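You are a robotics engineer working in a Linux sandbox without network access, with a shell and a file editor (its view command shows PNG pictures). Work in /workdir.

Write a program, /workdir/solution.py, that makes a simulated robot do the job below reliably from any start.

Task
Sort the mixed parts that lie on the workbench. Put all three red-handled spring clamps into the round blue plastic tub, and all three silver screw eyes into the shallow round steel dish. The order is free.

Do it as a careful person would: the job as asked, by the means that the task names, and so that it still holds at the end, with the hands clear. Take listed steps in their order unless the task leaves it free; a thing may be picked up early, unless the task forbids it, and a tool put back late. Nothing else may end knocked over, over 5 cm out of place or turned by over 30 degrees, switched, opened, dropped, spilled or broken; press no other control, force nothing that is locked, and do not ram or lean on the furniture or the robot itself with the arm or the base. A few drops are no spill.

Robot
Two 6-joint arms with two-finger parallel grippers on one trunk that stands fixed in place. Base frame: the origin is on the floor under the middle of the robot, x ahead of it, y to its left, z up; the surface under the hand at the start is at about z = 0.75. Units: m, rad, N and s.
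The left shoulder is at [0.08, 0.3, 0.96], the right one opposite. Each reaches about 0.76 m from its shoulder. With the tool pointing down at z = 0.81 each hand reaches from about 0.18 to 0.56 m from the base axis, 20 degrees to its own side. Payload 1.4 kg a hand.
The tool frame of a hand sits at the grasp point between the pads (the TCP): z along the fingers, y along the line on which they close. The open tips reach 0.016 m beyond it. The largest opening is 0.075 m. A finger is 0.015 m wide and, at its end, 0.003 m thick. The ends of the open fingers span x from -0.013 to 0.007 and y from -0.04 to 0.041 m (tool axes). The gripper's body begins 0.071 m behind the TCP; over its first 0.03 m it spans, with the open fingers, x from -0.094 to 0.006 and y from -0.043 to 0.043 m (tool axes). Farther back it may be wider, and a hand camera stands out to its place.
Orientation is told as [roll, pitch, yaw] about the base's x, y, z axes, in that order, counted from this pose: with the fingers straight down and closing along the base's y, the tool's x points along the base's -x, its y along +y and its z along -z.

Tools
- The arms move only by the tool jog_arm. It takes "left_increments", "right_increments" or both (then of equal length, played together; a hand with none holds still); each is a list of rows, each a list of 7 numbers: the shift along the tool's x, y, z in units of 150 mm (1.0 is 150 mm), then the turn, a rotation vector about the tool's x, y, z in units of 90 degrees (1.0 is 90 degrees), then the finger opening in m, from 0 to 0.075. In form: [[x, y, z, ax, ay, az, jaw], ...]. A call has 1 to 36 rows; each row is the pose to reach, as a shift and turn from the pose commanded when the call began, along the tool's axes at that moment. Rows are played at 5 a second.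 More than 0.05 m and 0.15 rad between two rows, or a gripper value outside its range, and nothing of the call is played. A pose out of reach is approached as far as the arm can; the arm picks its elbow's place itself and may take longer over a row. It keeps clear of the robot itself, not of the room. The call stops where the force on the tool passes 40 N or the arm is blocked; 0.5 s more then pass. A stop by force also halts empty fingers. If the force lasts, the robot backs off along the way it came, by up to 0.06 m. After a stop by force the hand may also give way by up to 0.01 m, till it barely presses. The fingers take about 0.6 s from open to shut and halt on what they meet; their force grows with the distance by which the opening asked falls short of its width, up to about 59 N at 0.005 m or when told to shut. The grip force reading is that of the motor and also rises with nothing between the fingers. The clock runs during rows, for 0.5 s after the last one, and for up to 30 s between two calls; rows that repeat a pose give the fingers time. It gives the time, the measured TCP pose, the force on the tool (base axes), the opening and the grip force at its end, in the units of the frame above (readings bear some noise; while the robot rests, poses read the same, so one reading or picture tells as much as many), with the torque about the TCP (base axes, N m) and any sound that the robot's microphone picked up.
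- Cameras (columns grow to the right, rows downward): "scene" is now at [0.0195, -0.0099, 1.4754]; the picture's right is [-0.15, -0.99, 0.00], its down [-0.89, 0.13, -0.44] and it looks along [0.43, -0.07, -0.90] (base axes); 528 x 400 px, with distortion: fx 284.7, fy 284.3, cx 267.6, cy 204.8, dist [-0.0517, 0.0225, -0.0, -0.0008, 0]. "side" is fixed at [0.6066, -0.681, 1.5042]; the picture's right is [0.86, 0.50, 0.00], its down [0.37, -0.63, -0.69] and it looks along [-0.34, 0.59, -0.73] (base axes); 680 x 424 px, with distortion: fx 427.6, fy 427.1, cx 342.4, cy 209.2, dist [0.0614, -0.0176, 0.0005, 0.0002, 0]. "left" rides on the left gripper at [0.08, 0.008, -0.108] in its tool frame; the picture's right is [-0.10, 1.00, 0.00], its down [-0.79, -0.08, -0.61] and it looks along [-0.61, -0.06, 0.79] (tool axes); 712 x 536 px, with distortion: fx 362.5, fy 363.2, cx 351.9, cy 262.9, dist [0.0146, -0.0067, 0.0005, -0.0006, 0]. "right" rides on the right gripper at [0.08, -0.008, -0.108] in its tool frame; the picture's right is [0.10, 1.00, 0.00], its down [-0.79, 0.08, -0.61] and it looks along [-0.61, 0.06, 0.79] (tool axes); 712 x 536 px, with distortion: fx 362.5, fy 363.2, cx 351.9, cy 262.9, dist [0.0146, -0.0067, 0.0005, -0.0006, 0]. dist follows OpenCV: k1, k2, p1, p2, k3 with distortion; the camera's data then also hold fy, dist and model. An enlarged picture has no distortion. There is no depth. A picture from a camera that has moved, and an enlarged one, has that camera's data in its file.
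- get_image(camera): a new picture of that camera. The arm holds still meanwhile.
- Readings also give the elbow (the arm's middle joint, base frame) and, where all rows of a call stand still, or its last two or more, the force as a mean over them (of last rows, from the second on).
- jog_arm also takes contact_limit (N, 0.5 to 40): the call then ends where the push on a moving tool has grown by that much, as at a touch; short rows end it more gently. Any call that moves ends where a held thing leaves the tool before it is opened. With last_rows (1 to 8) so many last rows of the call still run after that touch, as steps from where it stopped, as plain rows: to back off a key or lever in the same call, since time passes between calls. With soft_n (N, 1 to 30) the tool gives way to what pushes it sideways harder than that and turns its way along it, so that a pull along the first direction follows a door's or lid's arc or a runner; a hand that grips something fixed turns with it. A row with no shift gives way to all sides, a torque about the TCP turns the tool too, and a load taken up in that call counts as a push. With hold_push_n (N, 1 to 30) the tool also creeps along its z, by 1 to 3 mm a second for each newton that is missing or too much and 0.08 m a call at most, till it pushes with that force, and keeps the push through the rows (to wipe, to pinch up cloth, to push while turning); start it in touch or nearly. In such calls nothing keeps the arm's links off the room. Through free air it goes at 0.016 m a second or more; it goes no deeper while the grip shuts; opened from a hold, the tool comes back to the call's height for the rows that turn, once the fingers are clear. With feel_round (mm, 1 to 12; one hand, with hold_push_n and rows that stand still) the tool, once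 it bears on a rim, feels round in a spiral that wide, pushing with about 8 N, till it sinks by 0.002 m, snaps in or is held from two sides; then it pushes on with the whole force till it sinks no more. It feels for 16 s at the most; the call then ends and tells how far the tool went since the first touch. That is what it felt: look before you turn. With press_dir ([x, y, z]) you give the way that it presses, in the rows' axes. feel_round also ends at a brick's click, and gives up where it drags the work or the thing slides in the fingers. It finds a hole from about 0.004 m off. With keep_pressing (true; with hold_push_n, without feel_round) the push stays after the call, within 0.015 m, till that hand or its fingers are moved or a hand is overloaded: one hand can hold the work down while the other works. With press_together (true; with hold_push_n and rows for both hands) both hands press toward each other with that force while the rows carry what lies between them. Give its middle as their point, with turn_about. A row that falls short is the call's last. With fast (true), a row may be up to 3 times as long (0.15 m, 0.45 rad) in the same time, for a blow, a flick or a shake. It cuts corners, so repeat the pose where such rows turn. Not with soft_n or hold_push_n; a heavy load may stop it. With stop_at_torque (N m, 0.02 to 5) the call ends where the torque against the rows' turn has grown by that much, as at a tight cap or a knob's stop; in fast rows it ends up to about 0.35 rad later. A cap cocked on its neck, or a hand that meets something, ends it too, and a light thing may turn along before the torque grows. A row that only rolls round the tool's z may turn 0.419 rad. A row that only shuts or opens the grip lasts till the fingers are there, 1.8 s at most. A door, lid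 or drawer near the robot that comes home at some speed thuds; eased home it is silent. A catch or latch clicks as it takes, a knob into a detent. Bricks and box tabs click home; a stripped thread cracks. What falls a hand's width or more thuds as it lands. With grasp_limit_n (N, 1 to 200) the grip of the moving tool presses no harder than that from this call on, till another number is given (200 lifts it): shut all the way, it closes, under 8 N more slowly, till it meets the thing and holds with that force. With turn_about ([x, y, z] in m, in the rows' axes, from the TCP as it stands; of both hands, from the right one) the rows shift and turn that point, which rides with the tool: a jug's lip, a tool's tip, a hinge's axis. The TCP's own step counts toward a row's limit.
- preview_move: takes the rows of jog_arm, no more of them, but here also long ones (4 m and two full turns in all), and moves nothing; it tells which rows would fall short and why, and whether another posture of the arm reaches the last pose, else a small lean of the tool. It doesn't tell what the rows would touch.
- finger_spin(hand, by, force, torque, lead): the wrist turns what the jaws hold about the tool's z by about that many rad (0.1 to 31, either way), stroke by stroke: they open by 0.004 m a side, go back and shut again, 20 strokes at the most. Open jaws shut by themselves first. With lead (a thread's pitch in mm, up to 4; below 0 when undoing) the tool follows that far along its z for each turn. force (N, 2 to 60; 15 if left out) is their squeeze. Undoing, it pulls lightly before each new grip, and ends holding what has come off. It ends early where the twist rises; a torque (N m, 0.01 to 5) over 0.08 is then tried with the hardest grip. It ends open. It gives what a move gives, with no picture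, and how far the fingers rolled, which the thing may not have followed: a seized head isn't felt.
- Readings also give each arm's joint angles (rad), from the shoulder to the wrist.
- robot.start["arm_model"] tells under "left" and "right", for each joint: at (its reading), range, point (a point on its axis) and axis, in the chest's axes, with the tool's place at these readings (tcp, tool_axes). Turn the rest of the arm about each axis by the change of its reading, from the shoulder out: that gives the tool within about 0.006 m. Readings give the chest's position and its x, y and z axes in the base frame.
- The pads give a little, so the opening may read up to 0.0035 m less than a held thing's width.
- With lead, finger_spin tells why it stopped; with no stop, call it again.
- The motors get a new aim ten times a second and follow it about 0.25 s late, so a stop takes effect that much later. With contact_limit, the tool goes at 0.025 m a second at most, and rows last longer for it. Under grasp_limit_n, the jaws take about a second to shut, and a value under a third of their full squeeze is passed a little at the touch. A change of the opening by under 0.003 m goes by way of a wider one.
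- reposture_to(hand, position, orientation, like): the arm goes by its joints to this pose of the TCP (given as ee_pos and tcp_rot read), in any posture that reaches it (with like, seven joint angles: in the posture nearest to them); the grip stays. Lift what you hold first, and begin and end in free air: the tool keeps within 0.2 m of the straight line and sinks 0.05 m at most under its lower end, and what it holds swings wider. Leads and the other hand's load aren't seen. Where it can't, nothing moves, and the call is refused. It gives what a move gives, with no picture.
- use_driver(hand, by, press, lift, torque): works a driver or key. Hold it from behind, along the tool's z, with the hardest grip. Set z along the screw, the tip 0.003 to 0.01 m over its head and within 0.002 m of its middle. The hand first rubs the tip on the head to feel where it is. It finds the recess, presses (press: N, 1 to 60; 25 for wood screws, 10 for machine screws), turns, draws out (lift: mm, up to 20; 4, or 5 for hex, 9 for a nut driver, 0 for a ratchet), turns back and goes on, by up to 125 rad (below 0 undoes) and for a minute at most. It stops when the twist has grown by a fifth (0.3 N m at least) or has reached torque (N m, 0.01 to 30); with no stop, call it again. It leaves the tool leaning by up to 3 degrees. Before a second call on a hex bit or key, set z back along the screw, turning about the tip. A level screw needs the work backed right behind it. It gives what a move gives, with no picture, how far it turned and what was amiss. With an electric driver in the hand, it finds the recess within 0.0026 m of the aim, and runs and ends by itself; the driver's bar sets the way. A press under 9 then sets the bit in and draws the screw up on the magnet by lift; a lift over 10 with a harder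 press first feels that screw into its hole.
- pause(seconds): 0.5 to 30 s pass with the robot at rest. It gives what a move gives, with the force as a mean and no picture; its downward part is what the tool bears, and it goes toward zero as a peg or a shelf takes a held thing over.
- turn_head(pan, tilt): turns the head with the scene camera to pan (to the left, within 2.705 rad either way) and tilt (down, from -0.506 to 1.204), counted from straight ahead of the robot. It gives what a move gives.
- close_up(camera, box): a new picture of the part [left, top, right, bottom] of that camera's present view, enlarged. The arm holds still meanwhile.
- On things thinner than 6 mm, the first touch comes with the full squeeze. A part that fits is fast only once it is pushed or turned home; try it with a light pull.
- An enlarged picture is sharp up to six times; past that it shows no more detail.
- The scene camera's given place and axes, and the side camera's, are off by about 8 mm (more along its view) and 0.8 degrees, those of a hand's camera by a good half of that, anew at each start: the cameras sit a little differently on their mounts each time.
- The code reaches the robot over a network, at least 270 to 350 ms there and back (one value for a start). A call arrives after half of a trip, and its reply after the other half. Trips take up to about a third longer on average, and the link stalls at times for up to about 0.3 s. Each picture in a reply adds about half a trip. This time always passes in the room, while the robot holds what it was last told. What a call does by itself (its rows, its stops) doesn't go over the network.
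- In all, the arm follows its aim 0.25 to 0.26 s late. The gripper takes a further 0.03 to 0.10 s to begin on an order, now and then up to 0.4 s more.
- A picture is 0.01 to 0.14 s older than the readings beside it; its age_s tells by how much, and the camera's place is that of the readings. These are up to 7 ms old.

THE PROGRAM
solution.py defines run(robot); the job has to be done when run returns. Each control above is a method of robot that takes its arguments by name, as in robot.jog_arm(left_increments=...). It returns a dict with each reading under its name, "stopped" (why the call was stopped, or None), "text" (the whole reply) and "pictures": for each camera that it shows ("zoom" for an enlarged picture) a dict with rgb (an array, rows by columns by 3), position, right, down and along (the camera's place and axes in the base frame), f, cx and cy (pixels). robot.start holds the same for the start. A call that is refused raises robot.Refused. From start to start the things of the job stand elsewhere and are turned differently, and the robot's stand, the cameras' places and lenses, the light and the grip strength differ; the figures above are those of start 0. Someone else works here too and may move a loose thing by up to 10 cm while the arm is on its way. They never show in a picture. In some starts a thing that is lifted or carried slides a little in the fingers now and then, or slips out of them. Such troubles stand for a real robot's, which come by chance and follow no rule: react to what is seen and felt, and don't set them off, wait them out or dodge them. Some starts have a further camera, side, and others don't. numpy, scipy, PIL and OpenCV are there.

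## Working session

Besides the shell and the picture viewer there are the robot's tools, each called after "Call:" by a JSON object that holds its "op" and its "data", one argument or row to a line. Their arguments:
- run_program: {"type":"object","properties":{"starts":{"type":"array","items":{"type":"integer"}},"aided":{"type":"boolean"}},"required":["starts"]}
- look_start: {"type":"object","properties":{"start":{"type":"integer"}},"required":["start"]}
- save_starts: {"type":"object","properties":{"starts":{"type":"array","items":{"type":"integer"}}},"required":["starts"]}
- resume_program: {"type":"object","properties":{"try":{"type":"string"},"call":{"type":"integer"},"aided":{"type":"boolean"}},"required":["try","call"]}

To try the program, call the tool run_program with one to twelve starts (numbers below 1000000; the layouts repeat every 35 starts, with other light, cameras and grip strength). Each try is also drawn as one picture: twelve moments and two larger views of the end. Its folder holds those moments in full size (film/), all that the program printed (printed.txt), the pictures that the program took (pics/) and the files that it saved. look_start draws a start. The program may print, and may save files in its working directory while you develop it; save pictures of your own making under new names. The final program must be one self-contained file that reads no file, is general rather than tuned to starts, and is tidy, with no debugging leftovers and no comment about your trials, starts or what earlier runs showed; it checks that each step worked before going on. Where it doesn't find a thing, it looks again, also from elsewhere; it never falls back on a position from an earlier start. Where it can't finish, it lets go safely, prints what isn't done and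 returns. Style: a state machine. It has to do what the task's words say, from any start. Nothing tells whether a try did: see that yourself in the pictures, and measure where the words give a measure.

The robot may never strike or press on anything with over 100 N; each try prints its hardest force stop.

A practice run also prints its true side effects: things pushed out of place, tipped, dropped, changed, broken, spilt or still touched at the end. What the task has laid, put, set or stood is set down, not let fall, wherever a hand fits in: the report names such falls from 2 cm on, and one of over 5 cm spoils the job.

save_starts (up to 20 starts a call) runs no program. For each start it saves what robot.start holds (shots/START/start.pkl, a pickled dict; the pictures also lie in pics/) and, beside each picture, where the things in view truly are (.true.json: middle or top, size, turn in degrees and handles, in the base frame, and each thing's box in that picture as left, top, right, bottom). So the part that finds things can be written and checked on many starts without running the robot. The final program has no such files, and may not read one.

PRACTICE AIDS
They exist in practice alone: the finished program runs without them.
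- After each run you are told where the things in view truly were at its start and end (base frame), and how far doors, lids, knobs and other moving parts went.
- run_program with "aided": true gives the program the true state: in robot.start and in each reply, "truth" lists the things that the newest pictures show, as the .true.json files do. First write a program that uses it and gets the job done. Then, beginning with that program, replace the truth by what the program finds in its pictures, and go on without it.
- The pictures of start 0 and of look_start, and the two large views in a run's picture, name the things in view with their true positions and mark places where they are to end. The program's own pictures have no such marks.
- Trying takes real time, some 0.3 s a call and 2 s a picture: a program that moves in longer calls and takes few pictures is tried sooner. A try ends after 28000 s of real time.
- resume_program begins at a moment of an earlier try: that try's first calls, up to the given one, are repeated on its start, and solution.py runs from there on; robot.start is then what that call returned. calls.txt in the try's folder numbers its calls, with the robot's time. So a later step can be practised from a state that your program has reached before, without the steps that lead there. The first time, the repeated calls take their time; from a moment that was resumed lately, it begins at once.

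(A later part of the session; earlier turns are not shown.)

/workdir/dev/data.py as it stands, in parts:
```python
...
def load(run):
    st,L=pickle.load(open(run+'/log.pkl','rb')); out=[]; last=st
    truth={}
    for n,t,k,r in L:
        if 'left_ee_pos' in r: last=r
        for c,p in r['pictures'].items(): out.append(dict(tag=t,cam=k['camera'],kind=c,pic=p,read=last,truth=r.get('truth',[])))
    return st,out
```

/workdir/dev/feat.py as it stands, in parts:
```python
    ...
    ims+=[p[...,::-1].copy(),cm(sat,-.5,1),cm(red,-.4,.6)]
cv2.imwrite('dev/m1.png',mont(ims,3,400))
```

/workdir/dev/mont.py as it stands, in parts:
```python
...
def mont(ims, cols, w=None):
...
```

```bash
cd /workdir && ls -la . src dev runs && cat src/10_head.py && cat src/20_vision.py
```

```text
.:
total 44
drwxr-xr-x  8 agent agent 4096 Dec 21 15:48 .
drwxr-xr-x 22 root  root  4096 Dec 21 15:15 ..
drwxr-xr-x  2 agent agent 4096 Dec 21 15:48 dev
drwxr-xr-x  2 agent agent 4096 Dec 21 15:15 pics
drwxr-xr-x 13 agent agent 4096 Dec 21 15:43 runs
drwxr-xr-x 22 agent agent 4096 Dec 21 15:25 shots
-rw-r--r--  1 agent agent 4903 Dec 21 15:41 solution.py
drwxr-xr-x  2 agent agent 4096 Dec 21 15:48 src
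drwxr-xr-x  3 agent agent 4096 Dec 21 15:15 start0

dev:
total 8968
drwxr-xr-x 2 agent agent    4096 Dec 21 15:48 .
drwxr-xr-x 8 agent agent    4096 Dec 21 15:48 ..
-rw-r--r-- 1 agent agent     331 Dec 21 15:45 data.py
-rw-r--r-- 1 agent agent    1329 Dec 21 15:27 e1.py
-rw-r--r-- 1 agent agent    1317 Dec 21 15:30 e2.py
-rw-r--r-- 1 agent agent    3083 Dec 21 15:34 e3.py
-rw-r--r-- 1 agent agent    1973 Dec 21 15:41 e4.py
-rw-r--r-- 1 agent agent     818 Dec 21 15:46 feat.py
-rw-r--r-- 1 agent agent    1368 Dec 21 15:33 geo.py
-rw-r--r-- 1 agent agent     923 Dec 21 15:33 geo2.py
-rw-r--r-- 1 agent agent    1239 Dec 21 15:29 kin.py
-rw-r--r-- 1 agent agent    2930 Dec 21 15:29 l0.py
-rw-r--r-- 1 agent agent    1691 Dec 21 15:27 lib0.py
-rw-r--r-- 1 agent agent 3410815 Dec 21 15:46 m1.png
-rw-r--r-- 1 agent agent 2299795 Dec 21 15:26 m2.png
-rw-r--r-- 1 agent agent 3402596 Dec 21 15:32 m3.png
-rw-r--r-- 1 agent agent     923 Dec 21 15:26 mont.py
-rw-r--r-- 1 agent agent    1556 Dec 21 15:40 shape.py
-rw-r--r-- 1 agent agent    1524 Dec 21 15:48 tv.py

runs:
total 52
drwxr-xr-x 13 agent agent 4096 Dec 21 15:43 .
drwxr-xr-x  8 agent agent 4096 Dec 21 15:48 ..
drwxr-xr-x  4 agent agent 4096 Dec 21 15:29 002_start0
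drwxr-xr-x  4 agent agent 4096 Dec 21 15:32 003_start6
drwxr-xr-x  4 agent agent 4096 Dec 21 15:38 004_start0
drwxr-xr-x  4 agent agent 4096 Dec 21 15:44 005_start1
drwxr-xr-x  4 agent agent 4096 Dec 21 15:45 005_start10
drwxr-xr-x  4 agent agent 4096 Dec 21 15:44 005_start13
drwxr-xr-x  4 agent agent 4096 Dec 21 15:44 005_start14
drwxr-xr-x  4 agent agent 4096 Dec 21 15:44 005_start16
drwxr-xr-x  4 agent agent 4096 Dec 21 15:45 005_start17
drwxr-xr-x  4 agent agent 4096 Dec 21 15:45 005_start2
drwxr-xr-x  4 agent agent 4096 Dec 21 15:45 005_start5

src:
total 28
drwxr-xr-x 2 agent agent  4096 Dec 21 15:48 .
drwxr-xr-x 8 agent agent  4096 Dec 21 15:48 ..
-rw-r--r-- 1 agent agent  5270 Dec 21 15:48 10_head.py
-rw-r--r-- 1 agent agent 11378 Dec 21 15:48 20_vision.py
"""Sorts the spring clamps into the round blue tub and the screw eyes into the steel dish.

The head camera maps the bench. The hand cameras, calibrated on the fingertips, guide the last
centimetres of each grasp and each set-down. A state machine checks every step and surveys the
bench again whenever something is not as expected. Units: m, rad, N; base frame unless noted.
"""
import itertools
from dataclasses import dataclass, field

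import cv2
import numpy as np
from scipy import ndimage
from scipy.optimize import least_squares, minimize
from scipy.spatial.transform import Rotation

BENCH_Z = 0.75
WORK_AREA = ((0.18, 0.78), (-0.72, 0.62))
PARTS_OF_A_KIND = 3


def polyline(corners, step=0.002):
    """Evenly spaced points along a line through the corners."""
    corners = np.asarray(corners, float)
    run = np.r_[0, np.cumsum(np.linalg.norm(np.diff(corners, axis=0), axis=1))]
    at = np.linspace(0, run[-1], max(2, round(run[-1] / step) + 1))
    return np.column_stack([np.interp(at, run, column) for column in corners.T])


def heading(angle):
    return np.stack([np.cos(angle), np.sin(angle)], axis=-1)


def wrap(angle):
    return (angle + np.pi) % (2 * np.pi) - np.pi


def turned(points, angle):
    c, s = np.cos(angle), np.sin(angle)
    return points @ np.array([[c, s], [-s, c]])


def at_height(xy, z):
    xy = np.asarray(xy, float)
    return np.concatenate([xy, np.broadcast_to(z, xy.shape[:-1])[..., None]], axis=-1)


def rotation(vector):
    return Rotation.from_rotvec(vector).as_matrix()


def rotation_vector(matrix):
    return Rotation.from_matrix(matrix).as_rotvec()


# ----------------------------------------------------------------------------------------------
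# The things of the job
# ----------------------------------------------------------------------------------------------

@dataclass(frozen=True)
class Vessel:
    name: str
    radius: float           # outside, at the rim
    rim_z: float
    mouth_radius: float     # inside, at the rim
    floor_radius: float
    floor_z: float


TUB = Vessel("tub", 0.0565, BENCH_Z + 0.085, 0.051, 0.041, BENCH_Z + 0.003)
DISH = Vessel("dish", 0.074, BENCH_Z + 0.042, 0.071, 0.056, BENCH_Z + 0.013)
VESSEL_FOR = {"clamp": TUB, "eye": DISH}


@dataclass(frozen=True, eq=False)
class Shape:
    """A part at rest, in its own frame: x along it, z up from what it lies on."""
    kind: str
    strokes: list           # runs of points (x, y, z) on its coloured or shiny surface
    gaps: np.ndarray        # points (x, y) close by where the bench shows
    height: float
    grip_x: float           # where the fingers take it
    width: float            # its greatest width near that place

    @property
    def points(self):
        return np.vstack(self.strokes)


def clamp_shape():
    """Flat on its side: an A with red handles and tips, the pivot at the origin."""
    strokes = []
    for side in (1, -1):
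        handle = polyline([(-0.0232, 0.0128 * side), (-0.0053, 0.0083 * side)])
        strokes.append(np.vstack([at_height(handle, z) for z in (0.004, 0.0075, 0.011)]))
    tips = polyline([(0.014, 0.003), (0.021, 0.0015), (0.021, -0.0015), (0.014, -0.003)])
    strokes.append(np.vstack([at_height(tips, z) for z in (0.007, 0.0105)]))
    gaps = [(-0.024, 0), (0.003, 0), (0.006, 0), (0.034, 0), (-0.036, 0.015), (-0.036, -0.015),
            (0.008, 0.016), (0.008, -0.016), (-0.012, 0.024), (-0.012, -0.024)]
    return Shape("clamp", strokes, np.array(gaps), 0.012, -0.003, 0.030)


def upright_clamp_shape():
    """Resting on one of its two levers, with the other one above it."""
    def band(start, end):
        line = polyline([start, end])
        return np.vstack([np.insert(line, 1, y, axis=1) for y in (-0.004, 0, 0.004)])

    strokes = [band((-0.018, 0.026), (-0.002, 0.0175)), band((0.015, 0.008), (0.021, 0.004))]
    gaps = [(0.036, 0), (0.006, 0.017), (0.006, -0.017), (0.02, 0.014), (0.02, -0.014)]
    return Shape("clamp", strokes, np.array(gaps), 0.029, 0.0, 0.013)


def eye_shape():
    """A drop-shaped ring with the threaded shank along +x."""
    ring = np.array([-0.0245, 0]) + 0.0123 * heading(np.radians(np.linspace(60, 300, 25)))
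    neck = (0.0015, 0)
    lines = [[neck, *ring[:5]], ring[4:21], [*ring[20:], neck], [neck, (0.02, 0)],
             [(0.02, 0), (0.037, 0)]]
    gaps = [(-0.026, 0), (-0.022, 0), (-0.046, 0), (-0.025, 0.021), (-0.025, -0.021),
            (0.047, 0)] + [(x, y) for x in (0.01, 0.02, 0.03) for y in (0.008, -0.008)]
    return Shape("eye", [at_height(polyline(line), 0.004) for line in lines], np.array(gaps),
                 0.008, 0.011, 0.012)


CLAMP, UPRIGHT_CLAMP, EYE = clamp_shape(), upright_clamp_shape(), eye_shape()
SHAPES_OF = {"clamp": (CLAMP, UPRIGHT_CLAMP), "eye": (EYE,)}


@dataclass(eq=False)
class Part:
    shape: Shape
    xy: np.ndarray
    yaw: float
    z: float = BENCH_Z      # height of what it lies on
    score: float = 1.0

    @property
    def kind(self):
        return self.shape.kind

    @property
    def grip(self):
        return self.xy + self.shape.grip_x * heading(self.yaw)

    def place(self, points):
        """Points of its shape in the base frame."""
        return at_height(self.xy + turned(points[:, :2], self.yaw), self.z + points[:, 2])


# ----------------------------------------------------------------------------------------------
# Finding things in pictures
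# ----------------------------------------------------------------------------------------------

def grid(area, step):
    """Cell centres of a level area ((x from, to), (y from, to)); rows run along x."""
    return np.stack(np.meshgrid(*(np.arange(*span, step) for span in area), indexing="ij"), -1)


def around(xy, reach):
    return tuple((value - reach, value + reach) for value in xy)


def disc(radius):
    size = 2 * round(radius) + 1
    return cv2.getStructuringElement(cv2.MORPH_ELLIPSE, (size, size))


class View:
    """A picture, its camera, and colour measures relative to the bench's wood."""

    def __init__(self, picture):
        self.origin = np.array(picture["position"], float)
        self.axes = np.column_stack([picture[name] for name in ("right", "down", "along")])
        self.focal = np.array([picture["f"], picture.get("fy", picture["f"])])
        self.centre = np.array([picture["cx"], picture["cy"]])
        self.dist = np.array(picture.get("dist", np.zeros(5)), float)
        self.size = np.array(picture["rgb"].shape[1::-1])
        rgb = cv2.GaussianBlur(picture["rgb"].astype(np.float32), (0, 0), 0.7)
        red, green, blue = cv2.split(rgb)
        self.light = red
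        self.saturation = (red - blue) / (red + 6)
        wood = (self.saturation > 0.45) & (red > 45) & (green > 0.45 * red) & (green < 0.9 * red)
        level, hue = 140.0, 0.9
        if wood.sum() > 500:
            level = float(np.median(red[wood]))
            hue = float(np.percentile((red - green)[wood] / np.maximum(green - blue, 1)[wood], 65))
        # Warmth is high on wood and foam, in shade or sheen, and about zero on anything grey.
        self.warmth = (red - blue) / np.sqrt((red + 6) * level)
        # Redness is zero on wood and on grey, high on the handles and negative on the foam.
        self.redness = (red - green - hue * (green - blue)) / (red + 0.15 * level)
        self.hidden = np.zeros(red.shape, np.uint8)

    def pixels(self, points):
        local = (np.asarray(points) - self.origin) @ self.axes
        xy = local[..., :2] / np.maximum(local[..., 2:], 1e-3)
        xy = np.clip(xy, -1.6, 1.6)
        k1, k2, p1, p2 = self.dist[:4]
        r2 = (xy ** 2).sum(-1, keepdims=True)
        xy = (xy * (1 + k1 * r2 + k2 * r2 ** 2) + 2 * xy.prod(-1, keepdims=True) * [p1, p2]
              + (r2 + 2 * xy ** 2) * [p2, p1])
        return xy * self.focal + self.centre

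    def rays(self, pixels):
        """Directions, in the camera's own axes, in which these pixels look."""
        xy = (np.asarray(pixels, float) - self.centre) / self.focal
        xy = cv2.undistortPoints(xy.reshape(-1, 1, 2), np.eye(3), self.dist).reshape(-1, 2)
        return at_height(xy, 1.0)

    def sample(self, layer, points):
        """The layer's values where these points appear; NaN where they are out of sight."""
        uv = self.pixels(points).astype(np.float32)
        flat = uv if uv.ndim == 3 else uv.reshape(1, -1, 2)
        values = cv2.remap(layer, flat, None, cv2.INTER_LINEAR, borderValue=np.nan)
        values[cv2.remap(self.hidden, flat, None, cv2.INTER_NEAREST) > 0] = np.nan
        return values.reshape(uv.shape[:-1])

    def hide(self, points, margin=0):
        """Marks the outline of a convex body as not to be looked at."""
        hull = cv2.convexHull(self.pixels(points).round().astype(np.int32))
        cv2.fillConvexPoly(self.hidden, hull, 1)
        if margin:
            cv2.polylines(self.hidden, [hull], True, 1, 2 * margin)


def part_evidence(view, kind, cells, step):
    """A top view that is near 1 on thin red things (clamps) or thin grey things (eyes)."""
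    layer = view.sample(view.redness if kind == "clamp" else view.warmth, cells)
    unseen = np.isnan(layer)
    layer[unseen] = 0
    if kind == "clamp":
        ground = cv2.morphologyEx(cv2.GaussianBlur(layer, (0, 0), 0.002 / step), cv2.MORPH_OPEN,
                                  disc(0.016 / step))
        evidence = (layer - np.maximum(ground, -0.03) - 0.08) / 0.22
    else:
        ground = cv2.morphologyEx(layer, cv2.MORPH_CLOSE, disc(0.007 / step))
        evidence = ((ground - layer) / np.maximum(ground, 0.3) - 0.1) / 0.55
    evidence = np.clip(evidence, 0, 1.2)
    evidence[unseen] = 0
    return evidence


def find_parts(view, kind, area, z=BENCH_Z, least=0.35):
    """The parts of one kind that lie in the area at height z, best match first."""
    step = 0.001
    plane = z + SHAPES_OF[kind][0].height / 2
    corner = np.array([area[0][0], area[1][0]])
    evidence = part_evidence(view, kind, at_height(grid(area, step), plane), step)
    coarse, fine = (cv2.GaussianBlur(evidence, (0, 0), sigma) for sigma in (1.8, 0.8))

    def read(layer, points):
        """Evidence for points of any height, followed along the line of sight to the plane."""
        sight = points - view.origin
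        xy = view.origin[:2] + sight[..., :2] * (plane - view.origin[2]) / sight[..., 2:]
        cell = ((xy - corner) / step)[..., ::-1].astype(np.float32)
        return cv2.remap(layer, cell.reshape(-1, cell.shape[-2], 2), None, cv2.INTER_LINEAR)

    def scores(layer, shape, shifts, yaw):
        model = Part(shape, np.zeros(2), yaw, z)
        shifts = at_height(shifts, 0)[:, None]
        strokes = np.array([read(layer, model.place(stroke) + shifts).mean(1)
                            for stroke in shape.strokes])
        gaps = read(layer, model.place(at_height(shape.gaps, plane - z)) + shifts).mean(1)
        return 0.6 * strokes.mean(0) + 0.4 * strokes.min(0) - gaps

    def best_match(shape, seed):
        shifts = seed + grid(around((0, 0), 0.0301), 0.003).reshape(-1, 2)
        yaws = np.radians(np.arange(0, 360, 8))
        table = np.array([scores(coarse, shape, shifts, yaw) for yaw in yaws])
        row, column = np.unravel_index(table.argmax(), table.shape)
        start = np.r_[shifts[column], yaws[row]]
        simplex = start + np.vstack([np.zeros(3), np.diag([0.002, 0.002, 0.07])])
        fit = minimize(lambda p: -scores(fine, shape, p[None, :2], p[2])[0], start,
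                       method="Nelder-Mead",
                       options={"initial_simplex": simplex, "xatol": 2e-4, "fatol": 1e-3})
        return Part(shape, fit.x[:2], wrap(fit.x[2]), z, -fit.fun)

    mass = cv2.GaussianBlur(np.where(evidence > 0.35, evidence, 0), (0, 0), 0.01 / step)
    peaks = np.argwhere((mass == ndimage.maximum_filter(mass, 15)) & (mass > 0.045))
    matches = []
    for cell in sorted(peaks, key=lambda cell: -mass[tuple(cell)])[:14]:
        seed = corner + cell * step
        usual, *others = SHAPES_OF[kind]
        match = best_match(usual, seed)
        if match.score < 0.6:
            match = max([match] + [best_match(shape, seed) for shape in others],
                        key=lambda part: part.score - 0.1 * (part.shape is not usual))
        matches.append(match)
    return distinct([part for part in matches if part.score > least], 0.004)


def distinct(parts, slack):
    """Keeps the best of any matches that claim the same piece."""
    kept = []
    for part in sorted(parts, key=lambda part: -part.score):
        points = part.place(part.shape.points)[:, None, :2]
        shared = [np.mean(np.linalg.norm(points - other.place(other.shape.points)[:, :2],
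                                         axis=2).min(1) < slack) for other in kept]
        if max(shared, default=0) < 0.3:
            kept.append(part)
    return kept


def rim_edge(view, vessel, centre, search):
    """Points on the outer edge of a rim that is expected about this centre (x, y, z)."""
    step = 0.0004
    radii = vessel.radius + np.arange(-search - 0.005, search + 0.005, step)
    spokes = heading(np.linspace(0, 2 * np.pi, 120, endpoint=False))
    points = centre + at_height(spokes[:, None] * radii[:, None], 0)
    profiles = view.sample(view.saturation if vessel is TUB else view.warmth, points)
    slopes = ndimage.gaussian_filter1d(profiles, 0.0006 / step, axis=1, order=1) / step
    edge = []
    for spoke, profile, slope in zip(points, profiles, slopes):
        if np.isnan(slope).any():
            continue
        first, last = 5, len(radii) - 5
        if vessel is TUB:
            # The lip is bluer than anything beside it; its edge is the first rise outside it.
            first = ndimage.uniform_filter1d(profile, 7)[:last].argmin()
            last = first + round(0.007 / step)
        index = first + slope[first:last].argmax()
        if slope[index] > 35:
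            edge.append(spoke[index])
    return np.reshape(edge, (-1, 3))


def rim_misfit(view, vessel, rays, centre):
    """How far outside the rim each ray (in camera axes) crosses the rim's plane."""
    rays = rays @ view.axes.T
    hits = view.origin + rays * ((centre[2] - view.origin[2]) / rays[:, 2:])
    return np.linalg.norm(hits[:, :2] - centre[:2], axis=1) - vessel.radius


def fit_rim(view, vessel, xy, height_slack=0.004):
    """The rim's centre (x, y, z) near xy and the rays to its edge, or None if it isn't there."""
    centre = np.r_[xy, vessel.rim_z]
    for search in (0.010, 0.004):
        rays = (rim_edge(view, vessel, centre, search) - view.origin) @ view.axes
        if len(rays) < 40:
            return None
        centre = least_squares(
            lambda c: np.r_[rim_misfit(view, vessel, rays, c) / 0.001,
                            (c[2] - vessel.rim_z) / height_slack],
            centre, loss="cauchy", x_scale=0.001).x
    on_rim = np.abs(rim_misfit(view, vessel, rays, centre)) < 0.002
    if on_rim.sum() < max(40, 0.6 * len(rays)):
        return None
    return centre, rays[on_rim]


def find_vessel(view, vessel, area, height_slack=0.004):
    """Looks for a grey disc of the vessel's size, with a blue lip if it is the tub."""
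    step = 0.002
    margin = vessel.radius + 0.02
    cells = grid([(low - margin, high + margin) for low, high in area], step)
    points = at_height(cells, vessel.rim_z)
    grey = np.nan_to_num(np.clip((0.3 - view.sample(view.warmth, points)) / 0.12, -1, 1))
    radius = np.linalg.norm(grid(around((0, 0), margin), step) + step / 2, axis=-1)
    inside = (radius < vessel.radius - 0.003) & (radius > vessel.radius * 0.6)
    outside = (radius > vessel.radius + 0.003) & (radius < vessel.radius + 0.016)
    kernel = (inside / inside.sum() - outside / outside.sum()).astype(np.float32)
    match = cv2.filter2D(grey, -1, kernel, borderType=cv2.BORDER_CONSTANT)
    peaks = np.argwhere((match == ndimage.maximum_filter(match, 21)) & (match > 0.5))
    for cell in sorted(peaks, key=lambda cell: -match[tuple(cell)])[:4]:
        rim = fit_rim(view, vessel, cells[tuple(cell)], height_slack)
        if rim and abs(rim[0][2] - vessel.rim_z) < 0.035:
            if (lip_blueness(view, vessel, rim[0]) > 0.1) == (vessel is TUB):
                return rim
    return None


def lip_blueness(view, vessel, centre):
    """How much bluer a rim is than the wall inside it."""
    spokes = heading(np.linspace(0, 2 * np.pi, 60))
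    lip, wall = (view.sample(view.saturation, centre + at_height(spokes * radius, 0))
                 for radius in (vessel.radius - 0.0025, vessel.radius - 0.014))
    seen = ~np.isnan(lip + wall)
    return np.median((wall - lip)[seen]) if seen.any() else 0.0
```

```bash
cd /workdir && cat dev/lib0.py dev/kin.py dev/data.py dev/tv.py dev/mont.py; cat solution.py | tail -80
```

```text
import numpy as np, cv2, pickle, time, json
from scipy.spatial.transform import Rotation as Rot
R0=np.diag([-1.,1,-1])
def rpy2R(r): return Rot.from_euler('xyz',r).as_matrix()@R0
def R2rpy(R): return Rot.from_matrix(R@R0).as_euler('xyz')
def pose(yaw,tilt=0,roll=0): return rpy2R([roll,-tilt,yaw])
LOG=[]
class B:
    def __init__(s,robot):
        s.r=robot; s.last=robot.start; s.jaw={'left':.075,'right':.075}
    def p(s,h): return np.array(s.last[h+'_ee_pos'])
    def R(s,h): return rpy2R(s.last[h+'_tcp_rot'])
    def call(s,name,tag='',**k):
        t=time.time(); r=getattr(s.r,name)(**k)
        LOG.append((name,tag,k,r))
        if 'left_ee_pos' in r: s.last=r
        return r
    def rows(s,h,p,R,jaw=None,step=.03,ang=.12,hold=0):
        p0,Ra=s.p(h),s.R(h)
        d=Ra.T@(np.array(p)-p0); w=Rot.from_matrix(Ra.T@R).as_rotvec()
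        n=int(min(36-hold,max(1,np.ceil(np.linalg.norm(d)/step),np.ceil(np.linalg.norm(w)/ang))))
        if jaw is not None: s.jaw[h]=jaw
        rows=[[*(d*(i+1)/n/.15),*(w*(i+1)/n/(np.pi/2)),s.jaw[h]] for i in range(n)]
        return [[float(x) for x in r] for r in rows+[rows[-1]]*hold]
    def go(s,h,p,R,jaw=None,step=.03,ang=.12,hold=0,tag='',**k):
        r=s.call('jog_arm',tag,**{h+'_increments':s.rows(h,p,R,jaw,step,ang,hold)},**k)
        print(tag,h,'t',r['clock'],'err mm',((s.p(h)-p)*1000).round(1),'rot deg',np.degrees(Rot.from_matrix(s.R(h)@R.T).as_rotvec()).round(1),'F',r[h+'_ft_force'],'w',r[h+'_gripper_width'],r[h+'_gripper_force'],r['stopped'],list(r.get('pictures',{})))
        return r
    def pic(s,c,tag=''): return s.call('get_image',tag,camera=c)
    def save(s): pickle.dump((s.r.start,LOG),open('log.pkl','wb'))
class Kin:
    def __init__(s,start,h):
        m=start['arm_model'][h]; k=[i for i,a in enumerate(m['axis']) if np.linalg.norm(a)>.5]
        s.k=k; C=np.array(start['chest axes']).T; c=np.array(start['chest position'])
        s.at=np.array(m['at'])[k]; s.rng=np.array(m['range'])[k]
        s.pt=np.array(m['point'])[k]@C.T+c; s.ax=np.array(m['axis'])[k]@C.T; s.ax/=np.linalg.norm(s.ax,axis=1)[:,None]
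        s.tcp=C@np.array(m['tcp'])+c; s.Rt=rpy2R(start[h+'_tcp_rot'])
    def fk(s,q):
        R=np.eye(3); t=np.zeros(3); P=[];A=[]
        for i in range(6):
            P.append(R@s.pt[i]+t); A.append(R@s.ax[i])
            Ri=cv2.Rodrigues(s.ax[i]*(q[i]-s.at[i]))[0]
            t=t+R@(s.pt[i]-Ri@s.pt[i]); R=R@Ri
        return R@s.tcp+t,R@s.Rt,np.array(P),np.array(A)
    def ik(s,p,R,q=None):
        q=s.at.copy() if q is None else np.array(q)
        for it in range(60):
            pp,RR,P,A=s.fk(q)
            e=np.r_[p-pp,cv2.Rodrigues(R@RR.T)[0].ravel()*.2]
            if np.linalg.norm(e)<2e-4: break
            J=np.c_[np.cross(A,pp-P),A*.2].T
            dq=J.T@np.linalg.solve(J@J.T+1e-5*np.eye(6),e)
            q=np.clip(q+dq*min(1,.4/np.abs(dq).max()),s.rng[:,0],s.rng[:,1])
        return q,np.linalg.norm(e)
import pickle,glob,numpy as np
def load(run):
    st,L=pickle.load(open(run+'/log.pkl','rb')); out=[]; last=st
    truth={}
    for n,t,k,r in L:
        if 'left_ee_pos' in r: last=r
        for c,p in r['pictures'].items(): out.append(dict(tag=t,cam=k['camera'],kind=c,pic=p,read=last,truth=r.get('truth',[])))
    return st,out
import sys,time; sys.path.insert(0,'dev')
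exec(open('src/10_head.py').read()+open('src/20_vision.py').read())
from data import *; from mont import *
def truths(T):
    o=[]
    for t in T:
        if t['name']=='screw eye': o.append(('eye',np.array(t['centre'][:2]),np.radians(t['yaw'])))
        if t['name']=='spring clamp':
            y=np.radians(t['yaw']); o.append(('clamp',np.array(t['centre'][:2])+turned(np.array([.0045,-.0078]),y),y))
        if t['name']=='nut tub': o.append(('tub',np.array(t['centre'][:2]),0))
        if t['name']=='steel parts dish': o.append(('dish',np.array(t['centre'][:2]),0))
    return o
if __name__=='__main__':
  for s in (1,2,5,10,13,14,16,17):
    st,D=load(f'runs/005_start{s}'); T=truths(D[0]['truth']); print('start',s)
    for d in D:
        if d['tag']!='survey': continue
        v=View(d['pic']); t0=time.time(); out=''
        def near(k,xy): return min([t for t in T if t[0]==k],key=lambda t:np.linalg.norm(t[1]-xy))
        for k in ('clamp','eye'):
            for p in find_parts(v,k,WORK_AREA,least=.15):
                t=near(k,p.xy); e=((p.xy-t[1])*1000).round().astype(int); out+=f" {k[0]}{'U' if p.shape is UPRIGHT_CLAMP else ''}{p.score:.2f}({e[0]},{e[1]},{np.degrees(wrap(p.yaw-t[2])):.0f})"
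        for V in (TUB,DISH):
            r=find_vessel(v,V,WORK_AREA)
            if r: out+=f" {V.name}{((r[0]-np.r_[near(V.name,r[0][:2])[1],V.rim_z])*1000).round().astype(int)}n{len(r[1])} b{lip_blueness(v,V,r[0]):.2f}"
        print(f' {time.time()-t0:.1f}s',out)
import cv2, numpy as np, sys
def mont(ims, cols, w=None):
    if w: ims=[cv2.resize(i,(w,int(i.shape[0]*w/i.shape[1])),interpolation=cv2.INTER_AREA if i.shape[1]>w else cv2.INTER_CUBIC) for i in ims]
    H=max(i.shape[0] for i in ims); W=max(i.shape[1] for i in ims)
    rows=(len(ims)+cols-1)//cols
    o=np.zeros((rows*H,cols*W,3),np.uint8)
    for k,i in enumerate(ims):
        if i.ndim==2: i=cv2.cvtColor(i,cv2.COLOR_GRAY2BGR)
        o[(k//cols)*H:(k//cols)*H+i.shape[0],(k%cols)*W:(k%cols)*W+i.shape[1]]=i
    return o
if __name__=='__main__':
    out=sys.argv[1]; cols=int(sys.argv[2]); w=int(sys.argv[3])
    ims=[]
    for f in sys.argv[4:]:
        i=cv2.imread(f)
        if w: i=cv2.resize(i,(w,int(i.shape[0]*w/i.shape[1])),interpolation=cv2.INTER_AREA if i.shape[1]>w else cv2.INTER_CUBIC)
        cv2.putText(i,f[-34:],(4,14),0,0.45,(0,255,255),1)
        ims.append(i)
    cv2.imwrite(out,mont(ims,cols))
    def __init__(s,robot):
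        s.r=robot; s.last=robot.start; s.jaw={'left':.075,'right':.075}
    def p(s,h): return np.array(s.last[h+'_ee_pos'])
    def R(s,h): return rpy2R(s.last[h+'_tcp_rot'])
    def call(s,name,tag='',**k):
        t=time.time(); r=getattr(s.r,name)(**k)
        LOG.append((name,tag,k,r))
        if 'left_ee_pos' in r: s.last=r
        return r
    def rows(s,h,p,R,jaw=None,step=.03,ang=.12,hold=0):
        p0,Ra=s.p(h),s.R(h)
        d=Ra.T@(np.array(p)-p0); w=Rot.from_matrix(Ra.T@R).as_rotvec()
        n=int(min(36-hold,max(1,np.ceil(np.linalg.norm(d)/step),np.ceil(np.linalg.norm(w)/ang))))
        if jaw is not None: s.jaw[h]=jaw
        rows=[[*(d*(i+1)/n/.15),*(w*(i+1)/n/(np.pi/2)),s.jaw[h]] for i in range(n)]
        return [[float(x) for x in r] for r in rows+[rows[-1]]*hold]
    def go(s,h,p,R,jaw=None,step=.03,ang=.12,hold=0,tag='',**k):
        r=s.call('jog_arm',tag,**{h+'_increments':s.rows(h,p,R,jaw,step,ang,hold)},**k)
        print(tag,h,'t',r['clock'],'err mm',((s.p(h)-p)*1000).round(1),'rot deg',np.degrees(Rot.from_matrix(s.R(h)@R.T).as_rotvec()).round(1),'F',r[h+'_ft_force'],'w',r[h+'_gripper_width'],r[h+'_gripper_force'],r['stopped'],list(r.get('pictures',{})))
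        return r
    def pic(s,c,tag=''): return s.call('get_image',tag,camera=c)
    def save(s): pickle.dump((s.r.start,LOG),open('log.pkl','wb'))
class Kin:
    def __init__(s,start,h):
        m=start['arm_model'][h]; k=[i for i,a in enumerate(m['axis']) if np.linalg.norm(a)>.5]
        s.k=k; C=np.array(start['chest axes']).T; c=np.array(start['chest position'])
        s.at=np.array(m['at'])[k]; s.rng=np.array(m['range'])[k]
        s.pt=np.array(m['point'])[k]@C.T+c; s.ax=np.array(m['axis'])[k]@C.T; s.ax/=np.linalg.norm(s.ax,axis=1)[:,None]
        s.tcp=C@np.array(m['tcp'])+c; s.Rt=rpy2R(start[h+'_tcp_rot'])
    def fk(s,q):
        R=np.eye(3); t=np.zeros(3); P=[];A=[]
        for i in range(6):
            P.append(R@s.pt[i]+t); A.append(R@s.ax[i])
            Ri=cv2.Rodrigues(s.ax[i]*(q[i]-s.at[i]))[0]
            t=t+R@(s.pt[i]-Ri@s.pt[i]); R=R@Ri
        return R@s.tcp+t,R@s.Rt,np.array(P),np.array(A)
    def ik(s,p,R,q=None):
        q=s.at.copy() if q is None else np.array(q)
        for it in range(60):
            pp,RR,P,A=s.fk(q)
            e=np.r_[p-pp,cv2.Rodrigues(R@RR.T)[0].ravel()*.2]
            if np.linalg.norm(e)<2e-4: break
            J=np.c_[np.cross(A,pp-P),A*.2].T
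            dq=J.T@np.linalg.solve(J@J.T+1e-5*np.eye(6),e)
            q=np.clip(q+dq*min(1,.4/np.abs(dq).max()),s.rng[:,0],s.rng[:,1])
        return q,np.linalg.norm(e)
def proj(c,P):
    d=np.atleast_2d(P)-c['position']; z=d@c['along']
    return np.c_[c['cx']+c['f']*(d@c['right'])/z,c['cy']+c['f']*(d@c['down'])/z]
def run(robot):
    b=B(robot)
    def rep(h,p,R,tag=''):
        try: r=b.call('reposture_to',tag,hand=h,position=list(map(float,p)),orientation=list(map(float,R2rpy(R))))
        except robot.Refused as e: print('refused',e)
    TIP=np.array([0,0,.016])
    def go(h,p,R,**k): return b.go(h,np.array(p)-R@TIP,R,**k)
    def park(h): s=1 if h=='left' else -1; rep(h,[.13,.55*s,1.0],pose(1.3*s))
    try:
        park('left'); park('right')
        b.call('turn_head',pan=0,tilt=1.05)
        r=b.pic('scene'); c=r['pictures']['scene']; T=r['truth']
        for y in (-.4,-.05,.3):
            uv=proj(c,[[.2,y,.75],[.72,y,.75]]); v0,v1=uv[1,1],uv[0,1]; u=uv[:,0].mean(); w=(v1-v0)*.66
            b.call('close_up','survey',camera='scene',box=[int(u-w),int(v0),int(u+w),int(v1)])
        for h,name,box,s in (('right','spring clamp','nut tub',-1),('left','screw eye','steel parts dish',1)):
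            base=np.array([.06,.3*s])
            az=lambda p:np.arctan2(p[1]-base[1],p[0]-base[0])
            t=[t for t in T if t['name']==box][0]; p=t['centre']; R=pose(az(p),.45)
            rep(h,[.33,.2*s,.98],pose(0,.2))
            go(h,[*p[:2],.92],R,jaw=.02); b.pic(h,'box')
            go(h,[*p[:2],.865],R); T=b.pic(h,'box')['truth']+T
            ts=sorted([t for t in r['truth'] if t['name']==name],key=lambda t:abs(t['centre'][0]-.4))[:2]
            for t in ts:
                p=t['centre']; y=az(p)+(np.radians(t['yaw'])-az(p)+np.pi/2)%np.pi-np.pi/2; R=pose(y,.15)
                go(h,[*p[:2],.87],R,jaw=.05); b.pic(h,'hi')
                if np.hypot(*(np.array(p[:2])-[t for t in T if t['name']=='nut tub'][0]['centre'][:2]))>.15 and p[1]>-.4:
                    go(h,[*p[:2],.785],R,step=.01,contact_limit=8); b.pic(h,'lo')
                    go(h,[*p[:2],.87],R)
            park(h)
    finally: b.save()
```

```bash
cd /workdir && cat > dev/show.py <<'E'
import sys; sys.path.insert(0,'dev')
from data import *; from mont import *
st,D=load(sys.argv[1])
ims=[]
for d in D:
    if d['tag'] in sys.argv[2].split(','):
        i=cv2.cvtColor(d['pic']['rgb'],cv2.COLOR_RGB2BGR).copy(); cv2.putText(i,d['tag']+' '+d['cam'],(4,18),0,.7,(0,255,255),2); ims.append(i)
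cv2.imwrite('dev/m1.png',mont(ims,4,480))
print(D[4]['pic'].keys(), D[4]['read'].keys()); print(D[4]['truth'])
E
python dev/show.py runs/005_start1 survey,box,hi,lo
```

```text
dict_keys(['position', 'right', 'down', 'along', 'f', 'cx', 'cy', 'fy', 'dist', 'model', 'age_s', 'rgb']) dict_keys(['stopped', 'text', 'clock', 'left_ee_pos', 'left_tcp_rot', 'left_ft_force', 'left_torque', 'left_gripper_width', 'left_gripper_force', 'left_joint angles', 'left_elbow', 'right_ee_pos', 'right_tcp_rot', 'right_ft_force', 'right_torque', 'right_gripper_width', 'right_gripper_force', 'right_joint angles', 'right_elbow', "right joints allow a turn about the tool's z of", 'chest position', 'chest axes', 'head pan, tilt', 'truth', 'pictures'])
[{'name': 'spring clamp', 'centre': [0.466, -0.099, 0.756], 'size': [0.051, 0.017, 0.012], 'yaw': 94.0, 'tilt': 0, 'foot_top_z': [0.75, 0.762]}, {'name': 'nut tub', 'centre': [0.559, -0.155, 0.792], 'size': [0.113, 0.113, 0.085], 'yaw': -107.0, 'tilt': 0, 'foot_top_z': [0.75, 0.835]}, {'name': 'spring clamp', 'centre': [0.571, -0.396, 0.756], 'size': [0.051, 0.017, 0.012], 'yaw': 51.0, 'tilt': 0, 'foot_top_z': [0.75, 0.762]}, {'name': 'spring clamp', 'centre': [0.514, -0.312, 0.756], 'size': [0.051, 0.017, 0.012], 'yaw': 153.0, 'tilt': 0, 'foot_top_z': [0.75, 0.762]}, {'name': 'screw eye', 'centre': [0.465, 0.304, 0.753], 'size': [0.085, 0.036, 0.009], 'yaw': -85.0, 'tilt': 0, 'foot_top_z': [0.749, 0.758]}, {'name': 'steel parts dish', 'centre': [0.543, 0.086, 0.771], 'size': [0.15, 0.146, 0.042], 'yaw': -10.0, 'tilt': 0, 'foot_top_z': [0.75, 0.792]}, {'name': 'screw eye', 'centre': [0.379, 0.026, 0.753], 'size': [0.085, 0.036, 0.009], 'yaw': 9.0, 'tilt': 0, 'foot_top_z': [0.749, 0.758]}, {'name': 'screw eye', 'centre': [0.553, 0.225, 0.753], 'size':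 [0.085, 0.036, 0.009], 'yaw': 7.0, 'tilt': 0, 'foot_top_z': [0.749, 0.758]}, {'name': 'clamp lever', 'centre': [0.481, -0.097, 0.756], 'handles': [[0.491, -0.116, 0.756]], 'moves': 'turns', 'axis': [0.0, 0.0, -1.0], 'pivot': [0.474, -0.095, 0.756], 'now': -0.0, 'shut_open': [0.0, 27.0]}, {'name': 'clamp lever', 'centre': [0.52, -0.297, 0.756], 'handles': [[0.541, -0.299, 0.756]], 'moves': 'turns', 'axis': [0.0, 0.0, -1.0], 'pivot': [0.514, -0.303, 0.756], 'now': -0.0, 'shut_open': [0.0, 27.0]}, {'name': 'clamp lever', 'centre': [0.584, -0.406, 0.756], 'handles': [[0.578, -0.425, 0.756]], 'moves': 'turns', 'axis': [0.0, 0.0, -1.0], 'pivot': [0.58, -0.399, 0.756], 'now': -0.0, 'shut_open': [0.0, 27.0]}, {'name': 'foam pad', 'centre': [0.835, -0.042, 0.77], 'corners': [[1.034, -0.297, 0.77], [1.03, 0.214, 0.771], [0.636, 0.212, 0.771], [0.638, -0.299, 0.771]], 'top_z': 0.79}, {'name': 'peg stand', 'centre': [0.893, -0.354, 0.792], 'size': [0.072, 0.072, 0.085], 'yaw': -76.0, 'tilt': 0, 'foot_top_z': [0.75, 0.835]}]
```

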